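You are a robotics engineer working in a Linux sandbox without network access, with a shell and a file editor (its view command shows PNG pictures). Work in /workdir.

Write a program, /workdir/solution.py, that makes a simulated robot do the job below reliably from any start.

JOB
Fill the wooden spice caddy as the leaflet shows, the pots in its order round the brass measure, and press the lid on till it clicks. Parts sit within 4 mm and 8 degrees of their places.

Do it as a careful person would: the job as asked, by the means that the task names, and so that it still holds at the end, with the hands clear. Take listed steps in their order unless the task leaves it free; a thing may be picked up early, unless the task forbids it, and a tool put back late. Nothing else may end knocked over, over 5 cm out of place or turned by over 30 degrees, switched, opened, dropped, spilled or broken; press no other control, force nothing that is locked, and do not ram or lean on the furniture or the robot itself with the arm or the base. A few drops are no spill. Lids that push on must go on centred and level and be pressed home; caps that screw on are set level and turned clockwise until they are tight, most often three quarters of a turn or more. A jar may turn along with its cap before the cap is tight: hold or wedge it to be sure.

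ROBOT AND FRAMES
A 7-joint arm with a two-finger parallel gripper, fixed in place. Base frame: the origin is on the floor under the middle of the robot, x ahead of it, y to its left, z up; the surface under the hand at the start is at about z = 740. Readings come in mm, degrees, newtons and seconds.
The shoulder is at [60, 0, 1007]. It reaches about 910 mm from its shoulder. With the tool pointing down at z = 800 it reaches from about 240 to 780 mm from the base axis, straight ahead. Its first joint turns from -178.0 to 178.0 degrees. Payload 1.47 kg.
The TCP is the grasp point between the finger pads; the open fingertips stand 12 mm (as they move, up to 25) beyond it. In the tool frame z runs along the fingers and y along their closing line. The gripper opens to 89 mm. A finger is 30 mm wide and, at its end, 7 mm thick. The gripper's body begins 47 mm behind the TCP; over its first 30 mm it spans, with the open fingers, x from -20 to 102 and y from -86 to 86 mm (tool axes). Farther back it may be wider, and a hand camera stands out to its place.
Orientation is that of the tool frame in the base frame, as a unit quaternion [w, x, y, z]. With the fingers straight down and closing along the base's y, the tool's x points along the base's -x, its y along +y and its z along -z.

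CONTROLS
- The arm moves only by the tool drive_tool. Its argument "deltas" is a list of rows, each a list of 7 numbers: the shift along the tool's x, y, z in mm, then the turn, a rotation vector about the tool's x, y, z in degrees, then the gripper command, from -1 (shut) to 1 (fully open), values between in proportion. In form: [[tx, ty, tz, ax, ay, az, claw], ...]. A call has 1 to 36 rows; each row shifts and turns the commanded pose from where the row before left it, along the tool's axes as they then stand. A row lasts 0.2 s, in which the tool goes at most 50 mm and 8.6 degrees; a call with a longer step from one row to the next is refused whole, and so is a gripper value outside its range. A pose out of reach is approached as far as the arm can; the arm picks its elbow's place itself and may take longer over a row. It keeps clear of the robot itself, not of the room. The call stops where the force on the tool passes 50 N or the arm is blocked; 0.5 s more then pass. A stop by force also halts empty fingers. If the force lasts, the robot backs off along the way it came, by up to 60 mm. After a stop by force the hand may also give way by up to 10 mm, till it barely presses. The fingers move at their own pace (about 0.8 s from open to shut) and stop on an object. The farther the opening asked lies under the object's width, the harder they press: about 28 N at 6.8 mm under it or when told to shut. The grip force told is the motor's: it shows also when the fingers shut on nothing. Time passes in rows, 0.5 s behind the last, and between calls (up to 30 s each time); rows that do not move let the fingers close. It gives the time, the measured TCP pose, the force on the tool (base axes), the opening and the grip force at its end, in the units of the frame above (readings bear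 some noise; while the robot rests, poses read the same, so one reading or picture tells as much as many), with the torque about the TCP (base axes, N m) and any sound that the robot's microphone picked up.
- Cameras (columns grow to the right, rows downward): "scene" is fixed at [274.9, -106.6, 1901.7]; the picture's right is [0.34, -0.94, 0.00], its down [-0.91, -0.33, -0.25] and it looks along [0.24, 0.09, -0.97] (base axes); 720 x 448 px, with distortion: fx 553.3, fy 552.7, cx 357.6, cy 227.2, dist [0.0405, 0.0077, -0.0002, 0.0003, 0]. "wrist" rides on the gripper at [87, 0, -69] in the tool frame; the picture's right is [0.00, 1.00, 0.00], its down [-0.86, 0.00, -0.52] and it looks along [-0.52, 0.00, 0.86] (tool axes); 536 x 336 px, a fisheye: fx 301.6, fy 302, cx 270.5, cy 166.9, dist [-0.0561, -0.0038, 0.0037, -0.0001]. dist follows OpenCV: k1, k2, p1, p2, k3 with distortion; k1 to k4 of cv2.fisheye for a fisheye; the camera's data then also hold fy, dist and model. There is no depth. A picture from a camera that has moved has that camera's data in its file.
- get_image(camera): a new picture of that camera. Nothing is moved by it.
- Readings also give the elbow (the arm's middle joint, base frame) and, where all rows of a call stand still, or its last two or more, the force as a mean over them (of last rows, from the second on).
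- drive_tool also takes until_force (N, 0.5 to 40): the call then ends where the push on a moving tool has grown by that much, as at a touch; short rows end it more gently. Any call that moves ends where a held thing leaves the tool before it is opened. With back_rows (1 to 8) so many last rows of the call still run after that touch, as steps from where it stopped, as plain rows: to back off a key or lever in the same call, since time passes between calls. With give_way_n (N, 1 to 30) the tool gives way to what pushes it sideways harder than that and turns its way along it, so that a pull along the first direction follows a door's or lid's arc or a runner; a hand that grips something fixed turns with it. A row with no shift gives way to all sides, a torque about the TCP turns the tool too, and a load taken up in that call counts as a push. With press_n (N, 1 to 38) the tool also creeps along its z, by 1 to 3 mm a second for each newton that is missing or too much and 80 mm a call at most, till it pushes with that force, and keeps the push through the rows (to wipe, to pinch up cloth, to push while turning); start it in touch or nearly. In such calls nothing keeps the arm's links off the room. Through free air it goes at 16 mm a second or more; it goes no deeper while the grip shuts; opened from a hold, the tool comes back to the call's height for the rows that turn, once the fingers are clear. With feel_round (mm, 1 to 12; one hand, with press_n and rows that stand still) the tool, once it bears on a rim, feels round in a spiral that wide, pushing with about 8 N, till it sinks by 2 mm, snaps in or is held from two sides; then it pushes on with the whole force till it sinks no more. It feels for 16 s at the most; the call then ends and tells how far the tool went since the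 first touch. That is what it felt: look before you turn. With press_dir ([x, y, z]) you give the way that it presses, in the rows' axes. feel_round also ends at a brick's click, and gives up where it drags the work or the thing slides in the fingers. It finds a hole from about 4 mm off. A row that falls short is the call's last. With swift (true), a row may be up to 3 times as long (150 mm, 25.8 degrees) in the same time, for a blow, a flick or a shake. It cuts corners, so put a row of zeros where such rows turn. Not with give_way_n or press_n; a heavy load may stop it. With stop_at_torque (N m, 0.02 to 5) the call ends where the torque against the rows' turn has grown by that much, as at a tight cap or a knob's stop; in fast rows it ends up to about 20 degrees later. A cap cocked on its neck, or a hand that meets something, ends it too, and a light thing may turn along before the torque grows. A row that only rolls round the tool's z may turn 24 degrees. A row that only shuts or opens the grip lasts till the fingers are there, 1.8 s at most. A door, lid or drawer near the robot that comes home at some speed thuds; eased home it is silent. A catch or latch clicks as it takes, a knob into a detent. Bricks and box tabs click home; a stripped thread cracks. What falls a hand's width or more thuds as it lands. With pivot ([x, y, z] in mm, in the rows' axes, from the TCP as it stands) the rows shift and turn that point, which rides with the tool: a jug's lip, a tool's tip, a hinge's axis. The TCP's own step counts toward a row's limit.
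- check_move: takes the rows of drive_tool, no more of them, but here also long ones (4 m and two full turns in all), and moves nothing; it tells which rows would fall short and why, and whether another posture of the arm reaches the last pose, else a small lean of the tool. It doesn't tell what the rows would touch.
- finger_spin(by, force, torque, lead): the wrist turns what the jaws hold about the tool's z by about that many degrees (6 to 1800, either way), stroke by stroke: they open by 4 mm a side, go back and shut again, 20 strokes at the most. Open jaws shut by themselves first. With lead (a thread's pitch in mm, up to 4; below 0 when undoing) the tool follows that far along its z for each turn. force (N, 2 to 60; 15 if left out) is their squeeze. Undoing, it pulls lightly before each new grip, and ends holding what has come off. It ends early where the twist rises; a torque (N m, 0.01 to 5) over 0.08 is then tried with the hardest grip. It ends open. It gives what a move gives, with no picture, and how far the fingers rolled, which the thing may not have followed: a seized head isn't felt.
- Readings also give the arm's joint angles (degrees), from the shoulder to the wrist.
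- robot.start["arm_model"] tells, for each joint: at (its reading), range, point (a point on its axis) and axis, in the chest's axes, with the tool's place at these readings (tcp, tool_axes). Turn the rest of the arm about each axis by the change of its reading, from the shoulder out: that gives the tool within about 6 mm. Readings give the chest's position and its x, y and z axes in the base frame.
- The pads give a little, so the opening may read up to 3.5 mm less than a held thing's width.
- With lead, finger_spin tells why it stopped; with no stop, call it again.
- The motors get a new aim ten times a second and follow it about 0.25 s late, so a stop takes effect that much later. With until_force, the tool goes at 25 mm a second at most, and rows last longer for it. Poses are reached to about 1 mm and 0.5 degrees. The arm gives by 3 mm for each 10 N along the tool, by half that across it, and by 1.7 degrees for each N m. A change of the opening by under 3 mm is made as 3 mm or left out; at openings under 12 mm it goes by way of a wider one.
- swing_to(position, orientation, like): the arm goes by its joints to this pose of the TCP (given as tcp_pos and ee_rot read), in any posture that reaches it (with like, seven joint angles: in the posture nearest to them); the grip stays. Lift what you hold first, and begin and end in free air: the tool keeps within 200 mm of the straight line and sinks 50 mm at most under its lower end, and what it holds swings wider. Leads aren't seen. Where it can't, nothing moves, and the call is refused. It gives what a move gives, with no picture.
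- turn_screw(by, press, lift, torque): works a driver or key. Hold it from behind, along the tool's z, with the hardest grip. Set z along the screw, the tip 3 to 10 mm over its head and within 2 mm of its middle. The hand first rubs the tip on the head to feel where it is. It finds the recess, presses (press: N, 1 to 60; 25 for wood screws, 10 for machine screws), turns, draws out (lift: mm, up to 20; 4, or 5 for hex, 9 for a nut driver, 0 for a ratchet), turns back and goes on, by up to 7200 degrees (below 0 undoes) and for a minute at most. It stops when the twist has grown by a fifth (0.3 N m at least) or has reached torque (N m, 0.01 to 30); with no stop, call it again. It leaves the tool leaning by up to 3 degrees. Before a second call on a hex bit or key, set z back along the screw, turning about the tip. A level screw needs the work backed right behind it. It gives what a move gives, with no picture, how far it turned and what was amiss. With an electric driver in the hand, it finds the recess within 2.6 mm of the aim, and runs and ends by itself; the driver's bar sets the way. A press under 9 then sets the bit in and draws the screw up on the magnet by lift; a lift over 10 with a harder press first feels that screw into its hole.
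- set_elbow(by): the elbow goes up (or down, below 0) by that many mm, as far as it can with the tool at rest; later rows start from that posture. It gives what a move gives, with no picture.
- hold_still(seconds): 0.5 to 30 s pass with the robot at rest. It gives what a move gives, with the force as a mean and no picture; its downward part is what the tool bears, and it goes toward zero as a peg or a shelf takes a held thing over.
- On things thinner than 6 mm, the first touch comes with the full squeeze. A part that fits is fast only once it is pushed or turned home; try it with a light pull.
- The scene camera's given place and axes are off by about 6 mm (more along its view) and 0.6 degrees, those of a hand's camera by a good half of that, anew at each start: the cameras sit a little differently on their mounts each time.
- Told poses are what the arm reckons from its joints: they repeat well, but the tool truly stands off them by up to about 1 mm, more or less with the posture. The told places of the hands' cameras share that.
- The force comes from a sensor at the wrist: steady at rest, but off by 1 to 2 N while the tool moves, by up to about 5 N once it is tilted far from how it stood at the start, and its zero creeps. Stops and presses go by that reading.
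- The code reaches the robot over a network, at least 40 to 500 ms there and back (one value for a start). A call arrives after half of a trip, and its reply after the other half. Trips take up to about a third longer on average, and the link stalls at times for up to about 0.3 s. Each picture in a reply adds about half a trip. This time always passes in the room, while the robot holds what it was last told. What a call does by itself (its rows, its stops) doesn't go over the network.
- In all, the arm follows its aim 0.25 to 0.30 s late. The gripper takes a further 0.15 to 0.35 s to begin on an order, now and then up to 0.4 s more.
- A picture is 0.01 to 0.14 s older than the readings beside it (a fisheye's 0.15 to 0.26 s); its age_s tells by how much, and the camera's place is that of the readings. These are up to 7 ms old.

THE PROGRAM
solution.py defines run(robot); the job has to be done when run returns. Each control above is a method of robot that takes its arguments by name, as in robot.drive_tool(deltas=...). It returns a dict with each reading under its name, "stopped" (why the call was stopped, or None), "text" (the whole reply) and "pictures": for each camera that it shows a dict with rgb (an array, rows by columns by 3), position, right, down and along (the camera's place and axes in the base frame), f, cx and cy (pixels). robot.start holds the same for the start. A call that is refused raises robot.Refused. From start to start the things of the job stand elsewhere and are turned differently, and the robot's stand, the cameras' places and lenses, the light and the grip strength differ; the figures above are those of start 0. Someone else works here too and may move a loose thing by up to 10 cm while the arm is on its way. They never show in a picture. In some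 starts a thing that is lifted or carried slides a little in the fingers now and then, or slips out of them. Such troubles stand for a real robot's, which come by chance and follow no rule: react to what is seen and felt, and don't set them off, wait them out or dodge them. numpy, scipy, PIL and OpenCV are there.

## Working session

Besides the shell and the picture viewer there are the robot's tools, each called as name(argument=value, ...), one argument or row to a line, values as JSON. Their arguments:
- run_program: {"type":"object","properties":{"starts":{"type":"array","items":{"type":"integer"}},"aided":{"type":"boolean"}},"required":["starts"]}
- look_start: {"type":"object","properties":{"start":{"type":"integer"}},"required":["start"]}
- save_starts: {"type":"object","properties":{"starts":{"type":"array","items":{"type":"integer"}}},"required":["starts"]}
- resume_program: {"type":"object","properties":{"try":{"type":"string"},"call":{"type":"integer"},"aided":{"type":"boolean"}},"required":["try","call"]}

Start 0 reads:
t: 0.0
tcp_pos: [452.9, 9.4, 1087.5]
ee_rot: [0.0, -0.001, 1.0, 0.0]
wrist_force: [0.0, 0.0, 0.0]
moment: [0.0, 0.0, 0.0]
gripper_width: 88.8
grip_force: 0.0
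joint angles: [81.4, -40.2, -55.5, 111.9, -32.2, 93.2, -148.7]
elbow: [78.0, -171.0, 1249.9]
chest position: [0.1, 0.0, 1007.0]
chest axes: [[1.0, 0.0004, 0.0], [-0.0004, 1.0, 0.0], [0.0, 0.0, 1.0]]
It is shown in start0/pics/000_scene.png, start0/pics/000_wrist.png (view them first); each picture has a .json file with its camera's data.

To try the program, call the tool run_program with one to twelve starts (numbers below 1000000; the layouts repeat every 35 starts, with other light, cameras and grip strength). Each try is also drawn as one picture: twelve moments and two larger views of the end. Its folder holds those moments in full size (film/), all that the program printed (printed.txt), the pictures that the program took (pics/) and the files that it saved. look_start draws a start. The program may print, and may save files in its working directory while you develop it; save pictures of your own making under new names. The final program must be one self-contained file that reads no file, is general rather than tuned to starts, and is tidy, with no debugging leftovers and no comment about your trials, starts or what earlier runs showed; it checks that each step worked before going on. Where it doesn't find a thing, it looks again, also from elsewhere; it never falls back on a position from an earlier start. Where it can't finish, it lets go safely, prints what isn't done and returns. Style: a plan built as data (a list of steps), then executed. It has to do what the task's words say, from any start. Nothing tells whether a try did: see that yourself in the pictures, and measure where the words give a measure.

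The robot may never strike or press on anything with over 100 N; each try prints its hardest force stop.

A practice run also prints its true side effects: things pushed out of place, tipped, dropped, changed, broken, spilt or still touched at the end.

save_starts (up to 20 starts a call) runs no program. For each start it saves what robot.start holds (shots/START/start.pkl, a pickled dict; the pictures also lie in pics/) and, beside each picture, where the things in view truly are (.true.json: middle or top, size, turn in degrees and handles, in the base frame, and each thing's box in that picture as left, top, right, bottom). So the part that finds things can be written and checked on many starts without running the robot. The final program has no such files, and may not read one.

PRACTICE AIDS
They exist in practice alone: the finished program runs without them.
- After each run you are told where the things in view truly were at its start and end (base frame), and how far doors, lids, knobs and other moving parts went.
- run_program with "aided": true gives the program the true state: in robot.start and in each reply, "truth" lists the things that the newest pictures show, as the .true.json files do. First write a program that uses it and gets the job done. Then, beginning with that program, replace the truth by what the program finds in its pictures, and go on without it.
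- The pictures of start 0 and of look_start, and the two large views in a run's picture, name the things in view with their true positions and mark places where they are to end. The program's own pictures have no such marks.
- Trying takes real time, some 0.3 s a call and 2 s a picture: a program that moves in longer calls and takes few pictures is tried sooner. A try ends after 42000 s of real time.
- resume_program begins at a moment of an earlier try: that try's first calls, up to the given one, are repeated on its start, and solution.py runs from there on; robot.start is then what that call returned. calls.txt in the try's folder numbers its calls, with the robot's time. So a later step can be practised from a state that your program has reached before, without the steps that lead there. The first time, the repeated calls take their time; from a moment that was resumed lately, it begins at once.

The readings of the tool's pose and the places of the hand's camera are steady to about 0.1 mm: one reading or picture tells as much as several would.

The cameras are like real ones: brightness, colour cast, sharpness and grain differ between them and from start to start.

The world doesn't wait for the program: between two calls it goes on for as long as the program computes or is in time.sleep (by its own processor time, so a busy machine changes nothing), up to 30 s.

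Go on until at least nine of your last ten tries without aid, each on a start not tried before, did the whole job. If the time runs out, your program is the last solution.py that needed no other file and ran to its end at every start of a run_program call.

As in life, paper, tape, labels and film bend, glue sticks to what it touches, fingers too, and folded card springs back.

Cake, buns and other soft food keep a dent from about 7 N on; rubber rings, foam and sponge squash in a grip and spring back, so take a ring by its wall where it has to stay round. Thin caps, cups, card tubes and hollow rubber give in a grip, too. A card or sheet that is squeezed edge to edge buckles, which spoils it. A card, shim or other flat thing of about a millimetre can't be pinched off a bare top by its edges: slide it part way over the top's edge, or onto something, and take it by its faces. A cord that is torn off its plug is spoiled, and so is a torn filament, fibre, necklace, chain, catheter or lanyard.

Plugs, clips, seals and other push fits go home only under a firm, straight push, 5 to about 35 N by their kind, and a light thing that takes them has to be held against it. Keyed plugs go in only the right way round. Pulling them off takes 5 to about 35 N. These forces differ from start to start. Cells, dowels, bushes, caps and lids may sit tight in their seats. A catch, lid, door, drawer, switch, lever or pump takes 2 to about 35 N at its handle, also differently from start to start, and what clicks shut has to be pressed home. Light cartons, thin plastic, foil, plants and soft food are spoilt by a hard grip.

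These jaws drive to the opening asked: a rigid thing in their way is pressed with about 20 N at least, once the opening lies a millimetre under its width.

```bash
cd /workdir; ls -laR . | head -50; cat start0/pics/*.json; nproc; free -g; python3 -c "import cv2, scipy, numpy; print(cv2.__version__, scipy.__version__, numpy.__version__)"
```

```text
.:
total 16
drwxr-xr-x  4 agent agent 4096 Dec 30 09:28 .
drwxr-xr-x 22 root  root  4096 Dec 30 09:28 ..
drwxr-xr-x  2 agent agent 4096 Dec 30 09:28 pics
drwxr-xr-x  3 agent agent 4096 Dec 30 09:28 start0

./pics:
total 8
drwxr-xr-x 2 agent agent 4096 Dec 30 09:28 .
drwxr-xr-x 4 agent agent 4096 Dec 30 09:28 ..

./start0:
total 12
drwxr-xr-x 3 agent agent 4096 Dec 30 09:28 .
drwxr-xr-x 4 agent agent 4096 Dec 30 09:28 ..
drwxr-xr-x 2 agent agent 4096 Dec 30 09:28 pics

./start0/pics:
total 692
drwxr-xr-x 2 agent agent   4096 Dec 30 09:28 .
drwxr-xr-x 3 agent agent   4096 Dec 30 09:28 ..
-rw-r--r-- 1 agent agent    274 Jan  1  1970 000_scene.json
-rw-r--r-- 1 agent agent 449124 Jan  1  1970 000_scene.png
-rw-r--r-- 1 agent agent    271 Jan  1  1970 000_wrist.json
-rw-r--r-- 1 agent agent 239237 Jan  1  1970 000_wrist.png
{"position": [274.9, -106.6, 1901.7], "right": [0.3431, -0.9393, 0.0], "down": [-0.9092, -0.3321, -0.2511], "along": [0.2358, 0.0861, -0.968], "f": 553.3, "cx": 357.6, "cy": 227.2, "fy": 552.7, "dist": [0.0405, 0.0077, -0.0002, 0.0003, 0], "model": "radial", "age_s": 0.084}{"position": [366.7, 9.0, 1156.4], "right": [-0.0009, 1.0, -0.0006], "down": [0.8561, 0.0011, 0.5169], "along": [0.5169, -0.0001, -0.8561], "f": 301.6, "cx": 270.5, "cy": 166.9, "fy": 302.0, "dist": [-0.0561, -0.0038, 0.0037, -0.0001], "model": "fisheye", "age_s": 0.219}2
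               total        used        free      shared  buff/cache   available
Mem:               3           0           3           0           0           3
Swap:              0           0           0
4.12.0 1.16.1 2.3.5
```

View /workdir/start0/pics/000_scene.png

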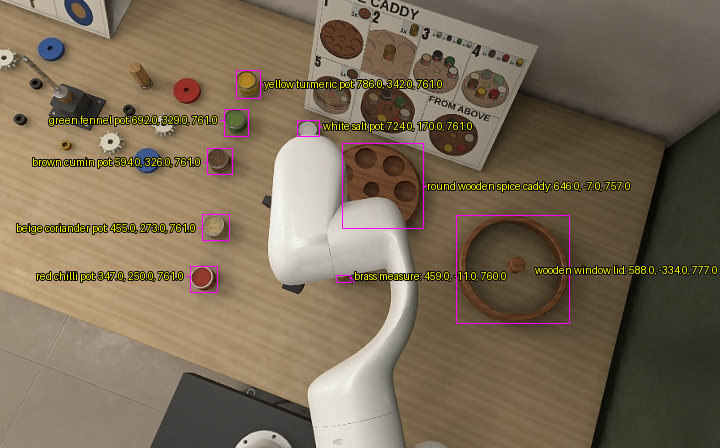

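View /workdir/start0/pics/000_wrist.png

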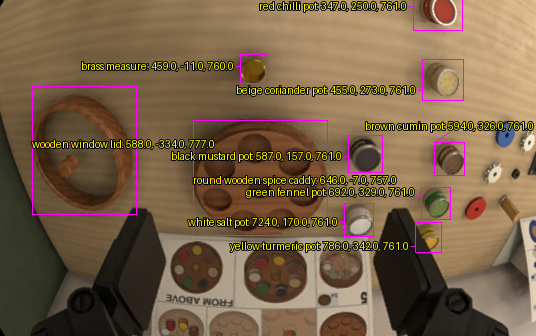

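save_starts(
  starts=[0,1,2,3,4,5,6,7,8,9,10,11,12,13,14,15,16,17,18,19],
)

```text
shots/0: start.pkl, pics/000_scene.true.json, pics/000_wrist.true.json
shots/1: start.pkl, pics/000_scene.true.json, pics/000_wrist.true.json
shots/2: start.pkl, pics/000_scene.true.json, pics/000_wrist.true.json
shots/3: start.pkl, pics/000_scene.true.json, pics/000_wrist.true.json
shots/4: start.pkl, pics/000_scene.true.json, pics/000_wrist.true.json
shots/5: start.pkl, pics/000_scene.true.json, pics/000_wrist.true.json
shots/6: start.pkl, pics/000_scene.true.json, pics/000_wrist.true.json
shots/7: start.pkl, pics/000_scene.true.json, pics/000_wrist.true.json
shots/8: start.pkl, pics/000_scene.true.json, pics/000_wrist.true.json
shots/9: start.pkl, pics/000_scene.true.json, pics/000_wrist.true.json
shots/10: start.pkl, pics/000_scene.true.json, pics/000_wrist.true.json
shots/11: start.pkl, pics/000_scene.true.json, pics/000_wrist.true.json
shots/12: start.pkl, pics/000_scene.true.json, pics/000_wrist.true.json
shots/13: start.pkl, pics/000_scene.true.json, pics/000_wrist.true.json
shots/14: start.pkl, pics/000_scene.true.json, pics/000_wrist.true.json
shots/15: start.pkl, pics/000_scene.true.json, pics/000_wrist.true.json
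shots/16: start.pkl, pics/000_scene.true.json, pics/000_wrist.true.json
shots/17: start.pkl, pics/000_scene.true.json, pics/000_wrist.true.json
shots/18: start.pkl, pics/000_scene.true.json, pics/000_wrist.true.json
shots/19: start.pkl, pics/000_scene.true.json, pics/000_wrist.true.json
```

look_start(
  start=1,
)

```text
t: 0.0
tcp_pos: [449.6, 14.6, 1011.4]
ee_rot: [0.001, -0.001, 1.0, 0.0]
wrist_force: [0.0, 0.0, 0.0]
moment: [0.0, 0.0, 0.0]
gripper_width: 88.8
grip_force: 0.0
joint angles: [82.7, -46.2, -60.1, 124.0, -39.0, 84.9, -143.6]
elbow: [80.9, -197.0, 1228.9]
chest position: [0.1, -0.0, 1007.0]
chest axes: [[1.0, 0.0004, 0.0], [-0.0004, 1.0, 0.0], [0.0, 0.0, 1.0]]
pictures: runs/002_start1/pics/000_scene.png, runs/002_start1/pics/000_wrist.png
```

```bash
cd /workdir; ls shots/0 shots/0/pics runs runs/*; cat shots/0/pics/*.true.json; python3 -c "
import pickle
d=pickle.load(open('shots/0/start.pkl','rb'))
for k,v in d.items():
    if k!='pictures': print(k,v)
print({k:{a:(b.shape if a=='rgb' else b) for a,b in v.items()} for k,v in d['pictures'].items()})
"
```

```text
runs:
002_start1

runs/002_start1:
pics

shots/0:
pics
start.pkl

shots/0/pics:
000_scene.json
000_scene.png
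000_scene.true.json
000_wrist.json
000_wrist.png
000_wrist.true.json
{"time_s": 0.0, "things": [{"name": "round wooden spice caddy", "centre": [646.0, -7.0, 757.0], "size": [218.0, 218.0, 34.0], "yaw": -86.0, "tilt": 0, "foot_top_z": [740.0, 774.0], "box": [342, 143, 423, 228]}, {"name": "yellow turmeric pot", "centre": [786.0, 342.0, 761.0], "size": [46.0, 46.0, 42.0], "yaw": 13.0, "tilt": 0, "foot_top_z": [740.0, 782.0], "box": [236, 70, 260, 98]}, {"name": "red chilli pot", "centre": [347.0, 250.0, 761.0], "size": [46.0, 46.0, 42.0], "yaw": -86.0, "tilt": 0, "foot_top_z": [740.0, 782.0], "box": [190, 266, 217, 292]}, {"name": "white salt pot", "centre": [724.0, 170.0, 761.0], "size": [46.0, 46.0, 42.0], "yaw": -53.0, "tilt": 0, "foot_top_z": [740.0, 782.0], "box": [297, 120, 319, 136]}, {"name": "green fennel pot", "centre": [692.0, 329.0, 761.0], "size": [46.0, 46.0, 42.0], "yaw": -34.0, "tilt": 0, "foot_top_z": [740.0, 782.0], "box": [224, 109, 248, 136]}, {"name": "black mustard pot", "centre": [587.0, 157.0, 761.0], "size": [46.0, 46.0, 42.0], "yaw": 62.0, "tilt": 0, "foot_top_z": [740.0, 782.0]}, {"name": "beige coriander pot", "centre": [455.0, 273.0, 761.0], "size": [46.0, 46.0, 42.0], "yaw": 22.0, "tilt": 0, "foot_top_z": [740.0, 782.0], "box": [202, 214, 229, 240]}, {"name": "brown cumin pot", "centre": [594.0, 326.0, 761.0], "size": [46.0, 46.0, 42.0], "yaw": -131.0, "tilt": 0, "foot_top_z": [740.0, 782.0], "box": [207, 148, 232, 174]}, {"name": "brass measure", "centre": [459.0, -11.0, 760.0], "size": [32.0, 32.0, 40.0], "yaw": -170.0, "tilt": 0, "foot_top_z": [740.0, 780.0], "box": [336, 275, 350, 282]}, {"name": "wooden window lid", "centre": [588.0, -334.0, 777.0], "size": [217.0, 217.0, 74.0], "yaw": -59.0, "tilt": 0, "foot_top_z": [740.0, 814.0], "box":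 [456, 215, 569, 323]}]}{"time_s": 0.0, "things": [{"name": "round wooden spice caddy", "centre": [646.0, -7.0, 757.0], "size": [218.0, 218.0, 34.0], "yaw": -86.0, "tilt": 0, "foot_top_z": [740.0, 774.0], "box": [193, 120, 327, 235]}, {"name": "yellow turmeric pot", "centre": [786.0, 342.0, 761.0], "size": [46.0, 46.0, 42.0], "yaw": 13.0, "tilt": 0, "foot_top_z": [740.0, 782.0], "box": [415, 222, 441, 252]}, {"name": "red chilli pot", "centre": [347.0, 250.0, 761.0], "size": [46.0, 46.0, 42.0], "yaw": -86.0, "tilt": 0, "foot_top_z": [740.0, 782.0], "box": [413, -13, 462, 30]}, {"name": "white salt pot", "centre": [724.0, 170.0, 761.0], "size": [46.0, 46.0, 42.0], "yaw": -53.0, "tilt": 0, "foot_top_z": [740.0, 782.0], "box": [344, 203, 373, 236]}, {"name": "green fennel pot", "centre": [692.0, 329.0, 761.0], "size": [46.0, 46.0, 42.0], "yaw": -34.0, "tilt": 0, "foot_top_z": [740.0, 782.0], "box": [421, 187, 450, 219]}, {"name": "black mustard pot", "centre": [587.0, 157.0, 761.0], "size": [46.0, 46.0, 42.0], "yaw": 62.0, "tilt": 0, "foot_top_z": [740.0, 782.0], "box": [348, 135, 382, 172]}, {"name": "beige coriander pot", "centre": [455.0, 273.0, 761.0], "size": [46.0, 46.0, 42.0], "yaw": 22.0, "tilt": 0, "foot_top_z": [740.0, 782.0], "box": [422, 59, 463, 100]}, {"name": "brown cumin pot", "centre": [594.0, 326.0, 761.0], "size": [46.0, 46.0, 42.0], "yaw": -131.0, "tilt": 0, "foot_top_z": [740.0, 782.0], "box": [434, 142, 464, 175]}, {"name": "brass measure", "centre": [459.0, -11.0, 760.0], "size": [32.0, 32.0, 40.0], "yaw": -170.0, "tilt": 0, "foot_top_z": [740.0, 780.0], "box": [240, 54, 267, 83]}, {"name": "wooden window lid", "centre": [588.0, -334.0, 777.0], "size": [217.0, 217.0, 74.0], "yaw": -59.0, "tilt": 0, "foot_top_z": [740.0, 814.0], "box": [32, 86, 136, 214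]}]}stopped None
text t: 0.0
tcp_pos: [452.9, 9.4, 1087.5]
ee_rot: [0.0, -0.001, 1.0, 0.0]
wrist_force: [0.0, 0.0, 0.0]
moment: [0.0, 0.0, 0.0]
gripper_width: 88.8
grip_force: 0.0
joint angles: [81.4, -40.2, -55.5, 111.9, -32.2, 93.2, -148.7]
elbow: [78.0, -171.0, 1249.9]
chest position: [0.1, 0.0, 1007.0]
chest axes: [[1.0, 0.0004, 0.0], [-0.0004, 1.0, 0.0], [0.0, 0.0, 1.0]]
t 0.0
tcp_pos [452.9, 9.4, 1087.5]
ee_rot [0.0, -0.001, 1.0, 0.0]
wrist_force [0.0, 0.0, 0.0]
moment [0.0, 0.0, 0.0]
gripper_width 88.8
grip_force 0.0
joint angles [81.4, -40.2, -55.5, 111.9, -32.2, 93.2, -148.7]
elbow [78.0, -171.0, 1249.9]
chest position [0.1, 0.0, 1007.0]
chest axes [[1.0, 0.0004, 0.0], [-0.0004, 1.0, 0.0], [0.0, 0.0, 1.0]]
arm_model {'at': [81.36, -40.22, -55.53, 111.85, -32.19, 93.18, -148.72], 'range': [[-175.0, 175.0], [-116.0, 118.0], [-175.0, 175.0], [-3.0, 181.0], [-175.0, 175.0], [-95.0, 178.0], [-175.0, 175.0]], 'point': [[60.0, 0.0, 0.0], [60.0, 0.0, 0.0], [31.6, -187.0, 223.7], [77.8, -171.1, 242.9], [388.3, -30.5, 327.2], [388.3, -30.5, 327.2], [453.1, 9.1, 230.2]], 'axis': [[0.0, 0.0, 1.0], [-0.9886, 0.1503, 0.0], [-0.0971, -0.6384, 0.7636], [-0.465, 0.7074, 0.5323], [0.8529, 0.5192, 0.055], [-0.52, 0.8542, 0.0005], [-0.0007, 0.0001, -1.0]], 'slides': [False, False, False, False, False, False, False], 'tcp': [453.0, 9.1, 80.4], 'tool_axes': [[-1.0, -0.0009, 0.0007], [-0.0009, 1.0, 0.0001], [-0.0007, 0.0001, -1.0]]}
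{'scene': {'position': array([ 274.9, -106.6, 1901.7]), 'right': array([ 0.3431, -0.9393,  0.    ]), 'down': array([-0.9092, -0.3321, -0.2511]), 'along': array([ 0.2358,  0.0861, -0.968 ]), 'f': 553.3, 'cx': 357.6, 'cy': 227.2, 'fy': 552.7, 'dist': array([ 0.0405,  0.0077, -0.0002,  0.0003,  0.    ]), 'model': 'radial', 'age_s': 0.084, 'rgb': (448, 720, 3)}, 'wrist': {'position': array([ 366.7,    9. , 1156.4]), 'right': array([-9.e-04,  1.e+00, -6.e-04]), 'down': array([0.8561, 0.0011, 0.5169]), 'along': array([ 5.169e-01, -1.000e-04, -8.561e-01]), 'f': 301.6, 'cx': 270.5, 'cy': 166.9, 'fy': 302.0, 'dist': array([-0.0561, -0.0038,  0.0037, -0.0001]), 'model': 'fisheye', 'age_s': 0.219, 'rgb': (336, 536, 3)}}
```

View /workdir/runs/002_start1/pics/000_scene.png

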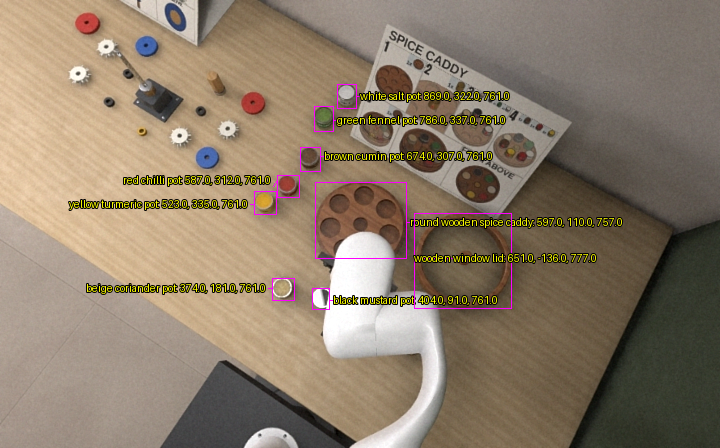

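View /workdir/runs/002_start1/pics/000_wrist.png

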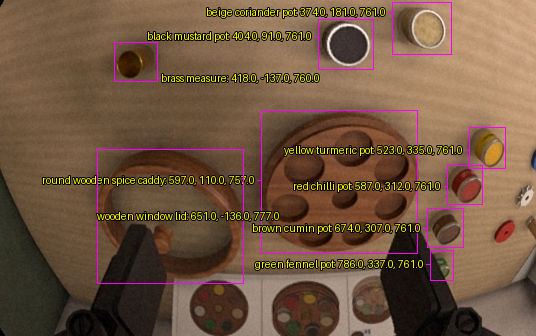

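save_starts(
  starts=[20,21,22,23,24,25,26,27,28,29,30,31,32,33,34,35,36,37,38,39],
)

```text
shots/20: start.pkl, pics/000_scene.true.json, pics/000_wrist.true.json
shots/21: start.pkl, pics/000_scene.true.json, pics/000_wrist.true.json
shots/22: start.pkl, pics/000_scene.true.json, pics/000_wrist.true.json
shots/23: start.pkl, pics/000_scene.true.json, pics/000_wrist.true.json
shots/24: start.pkl, pics/000_scene.true.json, pics/000_wrist.true.json
shots/25: start.pkl, pics/000_scene.true.json, pics/000_wrist.true.json
shots/26: start.pkl, pics/000_scene.true.json, pics/000_wrist.true.json
shots/27: start.pkl, pics/000_scene.true.json, pics/000_wrist.true.json
shots/28: start.pkl, pics/000_scene.true.json, pics/000_wrist.true.json
shots/29: start.pkl, pics/000_scene.true.json, pics/000_wrist.true.json
shots/30: start.pkl, pics/000_scene.true.json, pics/000_wrist.true.json
shots/31: start.pkl, pics/000_scene.true.json, pics/000_wrist.true.json
shots/32: start.pkl, pics/000_scene.true.json, pics/000_wrist.true.json
shots/33: start.pkl, pics/000_scene.true.json, pics/000_wrist.true.json
shots/34: start.pkl, pics/000_scene.true.json, pics/000_wrist.true.json
shots/35: start.pkl, pics/000_scene.true.json, pics/000_wrist.true.json
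shots/36: start.pkl, pics/000_scene.true.json, pics/000_wrist.true.json
shots/37: start.pkl, pics/000_scene.true.json, pics/000_wrist.true.json
shots/38: start.pkl, pics/000_scene.true.json, pics/000_wrist.true.json
shots/39: start.pkl, pics/000_scene.true.json, pics/000_wrist.true.json
```

```bash
cd /workdir; mkdir -p dev viz; cat > dev/summ.py <<'E'
import json,pickle,glob,numpy as np
for s in range(40):
    try: d=pickle.load(open(f'shots/{s}/start.pkl','rb'))
    except Exception: continue
    T={}
    for c in('scene','wrist'):
        for t in json.load(open(f'shots/{s}/pics/000_{c}.true.json'))['things']: T[t['name']]=t
    print(s,'tcp',d['tcp_pos'],'cam',d['pictures']['scene']['position'],'chest',d['chest position'])
    print('   ',' | '.join(f"{n.split()[0] if 'pot' in n else n.split()[-1]} {int(t['centre'][0])},{int(t['centre'][1])}"+(f" {t['size']} {t['foot_top_z']} yaw{t['yaw']}" if 'caddy' in n else '') for n,t in T.items()))
    print('   ',{tuple(t['size']) for t in T.values()})
E
python3 dev/summ.py
```

```text
0 tcp [452.9, 9.4, 1087.5] cam [ 274.9 -106.6 1901.7] chest [0.1, 0.0, 1007.0]
    caddy 646,-7 [218.0, 218.0, 34.0] [740.0, 774.0] yaw-86.0 | yellow 786,342 | red 347,250 | white 724,170 | green 692,329 | black 587,157 | beige 455,273 | brown 594,326 | measure 459,-11 | lid 588,-334
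    {(218.0, 218.0, 34.0), (32.0, 32.0, 40.0), (217.0, 217.0, 74.0), (46.0, 46.0, 42.0)}
1 tcp [449.6, 14.6, 1011.4] cam [ 360.5  -29.7 1833.5] chest [0.1, -0.0, 1007.0]
    caddy 597,110 [218.0, 218.0, 34.0] [740.0, 774.0] yaw-90.0 | yellow 523,335 | red 587,312 | white 869,322 | green 786,337 | black 404,91 | beige 374,181 | brown 674,307 | measure 418,-137 | lid 651,-136
    {(218.0, 218.0, 34.0), (32.0, 32.0, 40.0), (217.0, 217.0, 74.0), (46.0, 46.0, 42.0)}
2 tcp [475.3, 77.9, 1035.5] cam [ 210.   278.6 2124.1] chest [0.0, 0.1, 1007.0]
    caddy 652,-1 [218.0, 218.0, 34.0] [740.0, 774.0] yaw-93.0 | yellow 542,323 | red 479,83 | white 727,203 | green 809,248 | black 572,166 | beige 415,-1 | brown 645,203 | measure 443,-111 | lid 594,-330
    {(218.0, 218.0, 34.0), (32.0, 32.0, 40.0), (217.0, 217.0, 74.0), (46.0, 46.0, 42.0)}
3 tcp [457.2, 178.2, 1028.6] cam [ 407.6 -170.  1799.3] chest [0.1, -0.0, 1007.0]
    caddy 700,-51 [218.0, 218.0, 34.0] [740.0, 774.0] yaw-97.0 | yellow 563,207 | red 726,139 | white 873,258 | green 716,239 | black 440,21 | beige 651,150 | brown 435,-86 | measure 565,-216 | lid 709,-386 | ring 595,380 | wheel 605,470
    {(218.0, 218.0, 34.0), (56.0, 56.0, 11.0), (32.0, 32.0, 40.0), (46.0, 46.0, 42.0), (54.0, 54.0, 14.0), (217.0, 217.0, 74.0)}
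4 tcp [418.9, -196.7, 1086.1] cam [ 224.5   95.3 1777.8] chest [0.1, -0.2, 1006.8]
    caddy 675,20 [218.0, 218.0, 34.0] [740.0, 774.0] yaw-90.0 | yellow 641,355 | red 446,283 | white 823,259 | green 734,176 | black 514,90 | beige 570,223 | brown 731,333 | measure 528,-18 | lid 601,-248
    {(218.0, 218.0, 34.0), (32.0, 32.0, 40.0), (217.0, 217.0, 74.0), (46.0, 46.0, 42.0)}
5 tcp [406.9, 221.0, 1079.7] cam [ 247.8 1031.7 1562.5] chest [0.0, 0.0, 1007.0]
    caddy 694,7 [218.0, 218.0, 34.0] [740.0, 774.0] yaw-84.0 | yellow 610,182 | red 504,153 | white 825,283 | green 719,230 | black 473,-72 | beige 658,338 | brown 593,257 | measure 469,-179 | lid 692,-287
    {(218.0, 218.0, 34.0), (32.0, 32.0, 40.0), (217.0, 217.0, 74.0), (46.0, 46.0, 42.0)}
6 tcp [444.5, -164.6, 1025.7] cam [ 326.5  154.6 1817. ] chest [-0.0, -0.1, 1006.9]
    caddy 675,70 [218.0, 218.0, 34.0] [740.0, 774.0] yaw-90.0 | yellow 580,323 | red 534,231 | white 665,357 | green 699,245 | black 459,76 | beige 489,406 | brown 823,346 | measure 499,-7 | lid 613,-218
    {(218.0, 218.0, 34.0), (32.0, 32.0, 40.0), (217.0, 217.0, 74.0), (46.0, 46.0, 42.0)}
7 tcp [248.3, -261.2, 1027.0] cam [ 123.4  260.4 1419.9] chest [0.0, 0.0, 1007.2]
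    caddy 615,-382 [218.0, 218.0, 34.0] [740.0, 774.0] yaw-91.0 | yellow 739,-120 | red 446,-402 | white 873,-93 | green 736,-13 | black 414,-276 | beige 691,-220 | brown 533,-138 | measure 410,-485 | lid 606,-667
    {(218.0, 218.0, 34.0), (32.0, 32.0, 40.0), (217.0, 217.0, 74.0), (46.0, 46.0, 42.0)}
8 tcp [379.6, 95.4, 1068.4] cam [  77.1   85.5 2154.3] chest [0.1, 0.1, 1007.0]
    caddy 639,8 [218.0, 218.0, 34.0] [740.0, 774.0] yaw-100.0 | yellow 619,204 | red 469,327 | white 742,339 | green 709,216 | black 476,189 | beige 412,-48 | brown 391,43 | measure 370,119 | lid 568,-334
    {(218.0, 218.0, 34.0), (32.0, 32.0, 40.0), (217.0, 217.0, 74.0), (46.0, 46.0, 42.0)}
9 tcp [419.1, 46.8, 1017.1] cam [ 202.4 -487.  2096.7] chest [0.1, -0.0, 1007.0]
    caddy 636,-326 [218.0, 218.0, 34.0] [740.0, 774.0] yaw-82.0 | yellow 521,-11 | red 715,37 | white 876,-49 | green 714,-133 | black 500,-137 | beige 619,-21 | brown 394,-62 | measure 454,-383 | lid 588,-628 | ring 545,180 | wheel 555,270 | spacer 640,270 | ring 730,170 | axle 605,380
    {(218.0, 218.0, 34.0), (60.0, 60.0, 11.0), (24.0, 24.0, 11.0), (56.0, 56.0, 11.0), (32.0, 32.0, 40.0), (30.0, 30.0, 206.0), (46.0, 46.0, 42.0), (54.0, 54.0, 14.0), (217.0, 217.0, 74.0)}
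10 tcp [417.9, -198.8, 1041.8] cam [  80.9   34.  2099.7] chest [-0.1, -0.0, 1007.2]
    caddy 709,-34 [218.0, 218.0, 34.0] [740.0, 774.0] yaw-90.0 | yellow 736,160 | red 497,94 | white 844,235 | green 569,303 | black 436,-37 | beige 663,264 | brown 616,160 | measure 526,-92 | lid 696,-310
    {(218.0, 218.0, 34.0), (32.0, 32.0, 40.0), (217.0, 217.0, 74.0), (46.0, 46.0, 42.0)}
11 tcp [355.0, -370.3, 1094.9] cam [ 291.8  -48.  1786.8] chest [0.1, -0.1, 1007.0]
    caddy 699,-236 [218.0, 218.0, 34.0] [740.0, 774.0] yaw-90.0 | yellow 618,-29 | red 463,41 | white 719,30 | green 457,-117 | black 846,45 | beige 760,137 | brown 545,81 | measure 497,-446 | lid 667,-489
    {(218.0, 218.0, 34.0), (32.0, 32.0, 40.0), (217.0, 217.0, 74.0), (46.0, 46.0, 42.0)}
12 tcp [417.6, 332.5, 1014.1] cam [ 111.6 -121.  2086.9] chest [-0.0, 0.0, 1007.1]
    caddy 609,-13 [218.0, 218.0, 34.0] [740.0, 774.0] yaw-89.0 | yellow 642,315 | red 529,178 | white 515,308 | green 830,281 | black 397,87 | beige 599,152 | brown 665,233 | measure 440,-150 | lid 653,-315 | ring 545,430 | wheel 635,430 | spacer 640,520 | axle 605,630 | ring 730,420
    {(218.0, 218.0, 34.0), (60.0, 60.0, 11.0), (24.0, 24.0, 11.0), (56.0, 56.0, 11.0), (32.0, 32.0, 40.0), (30.0, 30.0, 206.0), (46.0, 46.0, 42.0), (54.0, 54.0, 14.0), (217.0, 217.0, 74.0)}
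13 tcp [442.8, 134.0, 1017.1] cam [ 297.5  -14.4 1912.4] chest [0.1, -0.0, 1007.1]
    caddy 643,-15 [218.0, 218.0, 34.0] [740.0, 774.0] yaw-87.0 | yellow 549,244 | red 443,264 | white 868,309 | green 376,340 | black 426,102 | beige 639,196 | brown 647,326 | measure 417,-40 | lid 505,-332
    {(218.0, 218.0, 34.0), (32.0, 32.0, 40.0), (217.0, 217.0, 74.0), (46.0, 46.0, 42.0)}
14 tcp [463.3, 6.3, 1027.6] cam [  96.5  796.1 1222. ] chest [-0.0, -0.0, 1007.1]
    caddy 625,-306 [218.0, 218.0, 34.0] [740.0, 774.0] yaw90.0 | yellow 648,-115 | red 564,-95 | white 456,8 | green 754,16 | black 455,-150 | beige 659,16 | brown 427,-249 | measure 368,-336 | lid 660,-583 | ring 545,180 | wheel 555,270 | ring 730,170 | spacer 640,270 | handle 715,265
    {(218.0, 218.0, 34.0), (60.0, 60.0, 11.0), (24.0, 24.0, 11.0), (56.0, 56.0, 11.0), (30.0, 30.0, 72.0), (32.0, 32.0, 40.0), (46.0, 46.0, 42.0), (54.0, 54.0, 14.0), (217.0, 217.0, 74.0)}
15 tcp [452.8, -96.4, 1014.4] cam [ 278.4 -465.2 1776.6] chest [0.1, 0.1, 1007.0]
    caddy 637,-376 [218.0, 218.0, 34.0] [740.0, 774.0] yaw-8.0 | yellow 433,-149 | red 589,-47 | white 727,-148 | green 819,-118 | black 410,-365 | beige 713,-49 | brown 439,-260 | measure 329,-461 | lid 611,-689 | ring 545,80 | wheel 555,170 | ring 730,70 | spacer 640,170 | handle 715,165
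    {(218.0, 218.0, 34.0), (60.0, 60.0, 11.0), (24.0, 24.0, 11.0), (56.0, 56.0, 11.0), (30.0, 30.0, 72.0), (32.0, 32.0, 40.0), (46.0, 46.0, 42.0), (54.0, 54.0, 14.0), (217.0, 217.0, 74.0)}
16 tcp [480.3, 233.2, 995.8] cam [ 257.  -171.5 1824.3] chest [0.0, -0.1, 1007.1]
    caddy 374,-2 [218.0, 218.0, 34.0] [740.0, 774.0] yaw93.0 | yellow 866,184 | red 704,35 | white 772,225 | green 588,233 | black 502,183 | beige 630,41 | brown 645,-77 | measure 529,-51 | lid 527,-311 | ring 545,430 | wheel 555,520 | ring 730,420 | spacer 640,520 | handle 715,515
    {(218.0, 218.0, 34.0), (60.0, 60.0, 11.0), (24.0, 24.0, 11.0), (56.0, 56.0, 11.0), (30.0, 30.0, 72.0), (32.0, 32.0, 40.0), (46.0, 46.0, 42.0), (54.0, 54.0, 14.0), (217.0, 217.0, 74.0)}
17 tcp [272.7, 293.8, 1033.2] cam [ 242.5 -204.8 1790.2] chest [-0.1, 0.1, 1007.1]
    caddy 620,58 [218.0, 218.0, 34.0] [740.0, 774.0] yaw-89.0 | yellow 386,40 | red 479,298 | white 833,316 | green 701,245 | black 599,232 | beige 398,199 | brown 642,318 | measure 505,-124 | lid 659,-230 | ring 545,480
    {(218.0, 218.0, 34.0), (56.0, 56.0, 11.0), (32.0, 32.0, 40.0), (46.0, 46.0, 42.0), (217.0, 217.0, 74.0)}
18 tcp [419.9, -194.9, 1015.9] cam [ 237.5   18.1 1758.7] chest [-0.0, -0.0, 1006.9]
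    caddy 625,20 [218.0, 218.0, 34.0] [740.0, 774.0] yaw-90.0 | yellow 479,353 | red 455,101 | white 636,224 | green 741,228 | black 436,284 | beige 519,252 | brown 848,272 | measure 438,-92 | lid 659,-227
    {(218.0, 218.0, 34.0), (32.0, 32.0, 40.0), (217.0, 217.0, 74.0), (46.0, 46.0, 42.0)}
19 tcp [445.3, 253.6, 1040.6] cam [ 375.1 -241.9 1888.1] chest [-0.2, -0.0, 1007.2]
    caddy 682,-222 [218.0, 218.0, 34.0] [740.0, 774.0] yaw-175.0 | yellow 430,30 | red 506,-183 | white 740,143 | green 888,52 | black 553,1 | beige 675,-53 | brown 510,78 | measure 475,-439 | lid 694,-562 | ring 595,230 | wheel 685,230 | axle 655,430 | spacer 690,320 | handle 765,315
    {(218.0, 218.0, 34.0), (24.0, 24.0, 11.0), (56.0, 56.0, 11.0), (30.0, 30.0, 72.0), (32.0, 32.0, 40.0), (30.0, 30.0, 206.0), (46.0, 46.0, 42.0), (54.0, 54.0, 14.0), (217.0, 217.0, 74.0)}
20 tcp [397.3, 80.3, 1077.8] cam [ 352.3  483.8 1653.1] chest [0.1, 0.0, 1007.0]
    caddy 687,-45 [218.0, 218.0, 34.0] [740.0, 774.0] yaw-95.0 | yellow 656,149 | red 488,53 | white 713,317 | green 743,165 | black 470,259 | beige 559,208 | brown 900,217 | measure 480,-181 | lid 667,-356
    {(218.0, 218.0, 34.0), (32.0, 32.0, 40.0), (217.0, 217.0, 74.0), (46.0, 46.0, 42.0)}
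21 tcp [309.4, -407.5, 1073.1] cam [  58.   224.5 1475.2] chest [0.1, -0.0, 1007.0]
    caddy 611,-405 [218.0, 218.0, 34.0] [740.0, 774.0] yaw-88.0 | yellow 513,-174 | red 416,-225 | white 674,-214 | green 692,-9 | black 568,-33 | beige 823,-49 | brown 656,-123 | measure 364,-507 | lid 654,-654
    {(218.0, 218.0, 34.0), (32.0, 32.0, 40.0), (217.0, 217.0, 74.0), (46.0, 46.0, 42.0)}
22 tcp [464.5, -17.3, 1019.5] cam [ 369.4  -10.7 1857.5] chest [0.1, 0.0, 1006.9]
    caddy 693,-97 [218.0, 218.0, 34.0] [740.0, 774.0] yaw-90.0 | yellow 780,180 | red 544,88 | white 589,194 | green 908,132 | black 678,111 | beige 394,-9 | brown 683,259 | measure 515,10 | lid 624,-422
    {(218.0, 218.0, 34.0), (32.0, 32.0, 40.0), (217.0, 217.0, 74.0), (46.0, 46.0, 42.0)}
23 tcp [384.2, 370.8, 1056.2] cam [ 332.7   18.3 1886.1] chest [-0.1, 0.0, 1007.1]
    caddy 582,8 [218.0, 218.0, 34.0] [740.0, 774.0] yaw-88.0 | yellow 649,330 | red 415,322 | white 733,375 | green 365,96 | black 567,386 | beige 655,207 | brown 755,294 | measure 466,-170 | lid 665,-245 | ring 545,480 | wheel 635,480 | spacer 640,570
    {(218.0, 218.0, 34.0), (24.0, 24.0, 11.0), (56.0, 56.0, 11.0), (32.0, 32.0, 40.0), (46.0, 46.0, 42.0), (54.0, 54.0, 14.0), (217.0, 217.0, 74.0)}
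24 tcp [429.9, -282.7, 1060.6] cam [ 180.2 -550.6 2130.3] chest [0.2, -0.1, 1007.1]
    caddy 650,-298 [218.0, 218.0, 34.0] [740.0, 774.0] yaw-87.0 | yellow 616,-121 | red 698,-56 | white 669,69 | green 859,43 | black 475,-211 | beige 475,-327 | brown 546,29 | measure 418,-445 | lid 628,-577
    {(218.0, 218.0, 34.0), (32.0, 32.0, 40.0), (217.0, 217.0, 74.0), (46.0, 46.0, 42.0)}
25 tcp [460.0, 48.9, 1054.0] cam [ 331.4  182.8 1852.8] chest [0.2, -0.1, 1006.9]
    caddy 402,21 [218.0, 218.0, 34.0] [740.0, 774.0] yaw174.0 | yellow 635,93 | red 560,273 | white 789,316 | green 668,427 | black 367,203 | beige 640,173 | brown 721,32 | measure 678,-81 | lid 589,-289
    {(218.0, 218.0, 34.0), (32.0, 32.0, 40.0), (217.0, 217.0, 74.0), (46.0, 46.0, 42.0)}
26 tcp [395.8, -13.0, 1097.2] cam [ 373.7   81.9 1850.2] chest [0.1, 0.0, 1007.0]
    caddy 669,15 [218.0, 218.0, 34.0] [740.0, 774.0] yaw83.0 | yellow 464,244 | red 467,-33 | white 643,375 | green 499,43 | black 586,202 | beige 746,227 | brown 756,375 | measure 398,120 | lid 672,-249
    {(218.0, 218.0, 34.0), (32.0, 32.0, 40.0), (217.0, 217.0, 74.0), (46.0, 46.0, 42.0)}
27 tcp [518.7, -12.5, 988.0] cam [ 108.4    5.5 1821.4] chest [-0.1, 0.0, 1007.1]
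    caddy 620,112 [218.0, 218.0, 34.0] [740.0, 774.0] yaw-90.0 | yellow 762,455 | red 429,270 | white 612,302 | green 745,317 | black 536,388 | beige 505,483 | brown 610,441 | measure 436,138 | lid 609,-195 | leaflet 884,100 [420.0, 193.0, 265.0] [740.0, 1005.0] yaw-90.0
    {(420.0, 193.0, 265.0), (218.0, 218.0, 34.0), (32.0, 32.0, 40.0), (46.0, 46.0, 42.0), (217.0, 217.0, 74.0)}
28 tcp [446.5, 89.5, 1024.3] cam [ 291.9   66.4 1789.8] chest [-0.1, -0.0, 1007.0]
    caddy 636,8 [218.0, 218.0, 34.0] [740.0, 774.0] yaw-105.0 | yellow 674,358 | red 449,183 | white 575,327 | green 677,241 | black 488,264 | beige 818,285 | brown 567,204 | measure 365,-56 | lid 605,-269
    {(218.0, 218.0, 34.0), (32.0, 32.0, 40.0), (217.0, 217.0, 74.0), (46.0, 46.0, 42.0)}
29 tcp [447.8, -232.7, 1088.6] cam [ 377.5  147.1 1758.1] chest [0.1, -0.1, 1007.1]
    caddy 688,-79 [218.0, 218.0, 34.0] [740.0, 774.0] yaw-89.0 | yellow 642,83 | red 528,-36 | white 757,109 | green 648,168 | black 506,284 | beige 747,225 | brown 911,190 | measure 510,63 | lid 595,-346
    {(218.0, 218.0, 34.0), (32.0, 32.0, 40.0), (217.0, 217.0, 74.0), (46.0, 46.0, 42.0)}
30 tcp [459.1, -62.2, 1081.6] cam [ 304.3  656.3 1407.6] chest [-0.1, -0.0, 1006.9]
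    caddy 624,-69 [218.0, 218.0, 34.0] [740.0, 774.0] yaw-167.0 | yellow 751,334 | red 707,169 | white 467,183 | green 635,288 | black 852,244 | beige 622,126 | brown 367,67 | measure 534,126 | lid 594,-380
    {(218.0, 218.0, 34.0), (32.0, 32.0, 40.0), (217.0, 217.0, 74.0), (46.0, 46.0, 42.0)}
31 tcp [437.5, -152.3, 1010.8] cam [ 121.8   42.1 2227. ] chest [0.0, 0.2, 1006.9]
    caddy 529,-48 [218.0, 218.0, 34.0] [740.0, 774.0] yaw3.0 | yellow 639,187 | red 316,201 | white 816,312 | green 689,70 | black 539,312 | beige 478,119 | brown 693,339 | measure 457,-250 | lid 626,-373
    {(218.0, 218.0, 34.0), (32.0, 32.0, 40.0), (217.0, 217.0, 74.0), (46.0, 46.0, 42.0)}
32 tcp [364.0, 144.8, 1086.3] cam [ 291.7 -186.2 1813.2] chest [-0.0, -0.1, 1007.0]
    caddy 517,24 [218.0, 218.0, 34.0] [740.0, 774.0] yaw85.0 | yellow 554,355 | red 707,75 | white 644,194 | green 824,332 | black 538,219 | beige 657,313 | brown 405,217 | measure 547,-160 | lid 658,-341
    {(218.0, 218.0, 34.0), (32.0, 32.0, 40.0), (217.0, 217.0, 74.0), (46.0, 46.0, 42.0)}
33 tcp [474.9, -180.1, 1016.4] cam [ 308.    22.9 1832.2] chest [0.1, -0.1, 1007.1]
    caddy 652,46 [218.0, 218.0, 34.0] [740.0, 774.0] yaw-94.0 | yellow 465,381 | red 394,72 | white 763,276 | green 656,367 | black 574,303 | beige 460,210 | brown 673,243 | measure 436,0 | lid 580,-244
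    {(218.0, 218.0, 34.0), (32.0, 32.0, 40.0), (217.0, 217.0, 74.0), (46.0, 46.0, 42.0)}
34 tcp [434.2, -159.5, 1054.7] cam [  49.4   98.1 2131.9] chest [0.0, 0.1, 1007.0]
    caddy 642,-44 [218.0, 218.0, 34.0] [740.0, 774.0] yaw-85.0 | yellow 560,330 | red 703,331 | white 868,274 | green 541,154 | black 651,167 | beige 404,153 | brown 452,1 | measure 401,-85 | lid 519,-359
    {(218.0, 218.0, 34.0), (32.0, 32.0, 40.0), (217.0, 217.0, 74.0), (46.0, 46.0, 42.0)}
35 tcp [451.3, -100.4, 990.7] cam [ 295.3  155.  1883.2] chest [0.1, -0.0, 1007.0]
    caddy 646,-7 [218.0, 218.0, 34.0] [740.0, 774.0] yaw-86.0 | yellow 786,342 | red 347,250 | white 724,170 | green 692,329 | black 587,157 | beige 455,273 | brown 594,326 | measure 459,-11 | lid 588,-334
    {(218.0, 218.0, 34.0), (32.0, 32.0, 40.0), (217.0, 217.0, 74.0), (46.0, 46.0, 42.0)}
36 tcp [451.3, -17.7, 1076.5] cam [ 292.2  251.  1803.5] chest [-0.0, 0.1, 1006.9]
    caddy 597,110 [218.0, 218.0, 34.0] [740.0, 774.0] yaw-90.0 | yellow 523,335 | red 587,312 | white 869,322 | green 786,337 | black 404,91 | beige 374,181 | brown 674,307 | measure 418,-137 | lid 651,-136
    {(218.0, 218.0, 34.0), (32.0, 32.0, 40.0), (217.0, 217.0, 74.0), (46.0, 46.0, 42.0)}
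37 tcp [436.4, -154.1, 1045.9] cam [ 236.8  -19.3 1813.9] chest [-0.1, 0.1, 1006.9]
    caddy 652,-1 [218.0, 218.0, 34.0] [740.0, 774.0] yaw-93.0 | yellow 542,323 | red 479,83 | white 727,203 | green 809,248 | black 572,166 | beige 415,-1 | brown 645,203 | measure 443,-111 | lid 594,-330
    {(218.0, 218.0, 34.0), (32.0, 32.0, 40.0), (217.0, 217.0, 74.0), (46.0, 46.0, 42.0)}
38 tcp [440.1, -30.1, 1025.6] cam [ 181.5  857.6 1586.5] chest [0.1, 0.0, 1007.3]
    caddy 700,-51 [218.0, 218.0, 34.0] [740.0, 774.0] yaw-97.0 | yellow 563,207 | red 726,139 | white 873,258 | green 716,239 | black 440,21 | beige 651,150 | brown 435,-86 | measure 565,-216 | lid 709,-386
    {(218.0, 218.0, 34.0), (32.0, 32.0, 40.0), (217.0, 217.0, 74.0), (46.0, 46.0, 42.0)}
39 tcp [269.1, 330.1, 1089.1] cam [ 222.1 -157.9 1767.2] chest [0.1, 0.1, 1006.9]
    caddy 675,20 [218.0, 218.0, 34.0] [740.0, 774.0] yaw-90.0 | yellow 641,355 | red 446,283 | white 822,259 | green 733,176 | black 514,91 | beige 570,224 | brown 731,333 | measure 528,-18 | lid 601,-247
    {(218.0, 218.0, 34.0), (32.0, 32.0, 40.0), (217.0, 217.0, 74.0), (46.0, 46.0, 42.0)}
```

```bash
cd /workdir; cat > dev/mont.py <<'E'
import sys,pickle,cv2,numpy as np
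def mont(ims,cols):
    h=max(i.shape[0] for i in ims);w=max(i.shape[1] for i in ims)
    rows=(len(ims)+cols-1)//cols
    o=np.zeros((rows*h,cols*w,3),np.uint8)
    for k,i in enumerate(ims): o[k//cols*h:k//cols*h+i.shape[0],k%cols*w:k%cols*w+i.shape[1]]=i
    return o
if __name__=='__main__':
    cam=sys.argv[1];out=sys.argv[2];cols=int(sys.argv[3]);ims=[]
    for s in sys.argv[4:]:
        d=pickle.load(open(f'shots/{s}/start.pkl','rb'))
        i=d['pictures'][cam]['rgb'][:,:,::-1].copy()
        cv2.putText(i,s,(5,25),0,0.9,(0,255,255),2);ims.append(i)
    cv2.imwrite(out,mont(ims,cols))
E
python3 dev/mont.py scene viz/m1.png 3 2 5 7 9 14 15 16 19 21; python3 dev/mont.py scene viz/m2.png 3 25 26 27 30 31 32 38 24 11; cat shots/27/pics/000_scene.true.json | python3 -m json.tool | grep -A25 leaflet | tr -d '\n '
```

```text
"name":"spicecaddyleaflet","centre":[884.0,100.0,873.0],"size":[420.0,193.0,265.0],"yaw":-90.0,"tilt":0,"foot_top_z":[740.0,1005.0],"box":[331,-3,578,174]}]}
```

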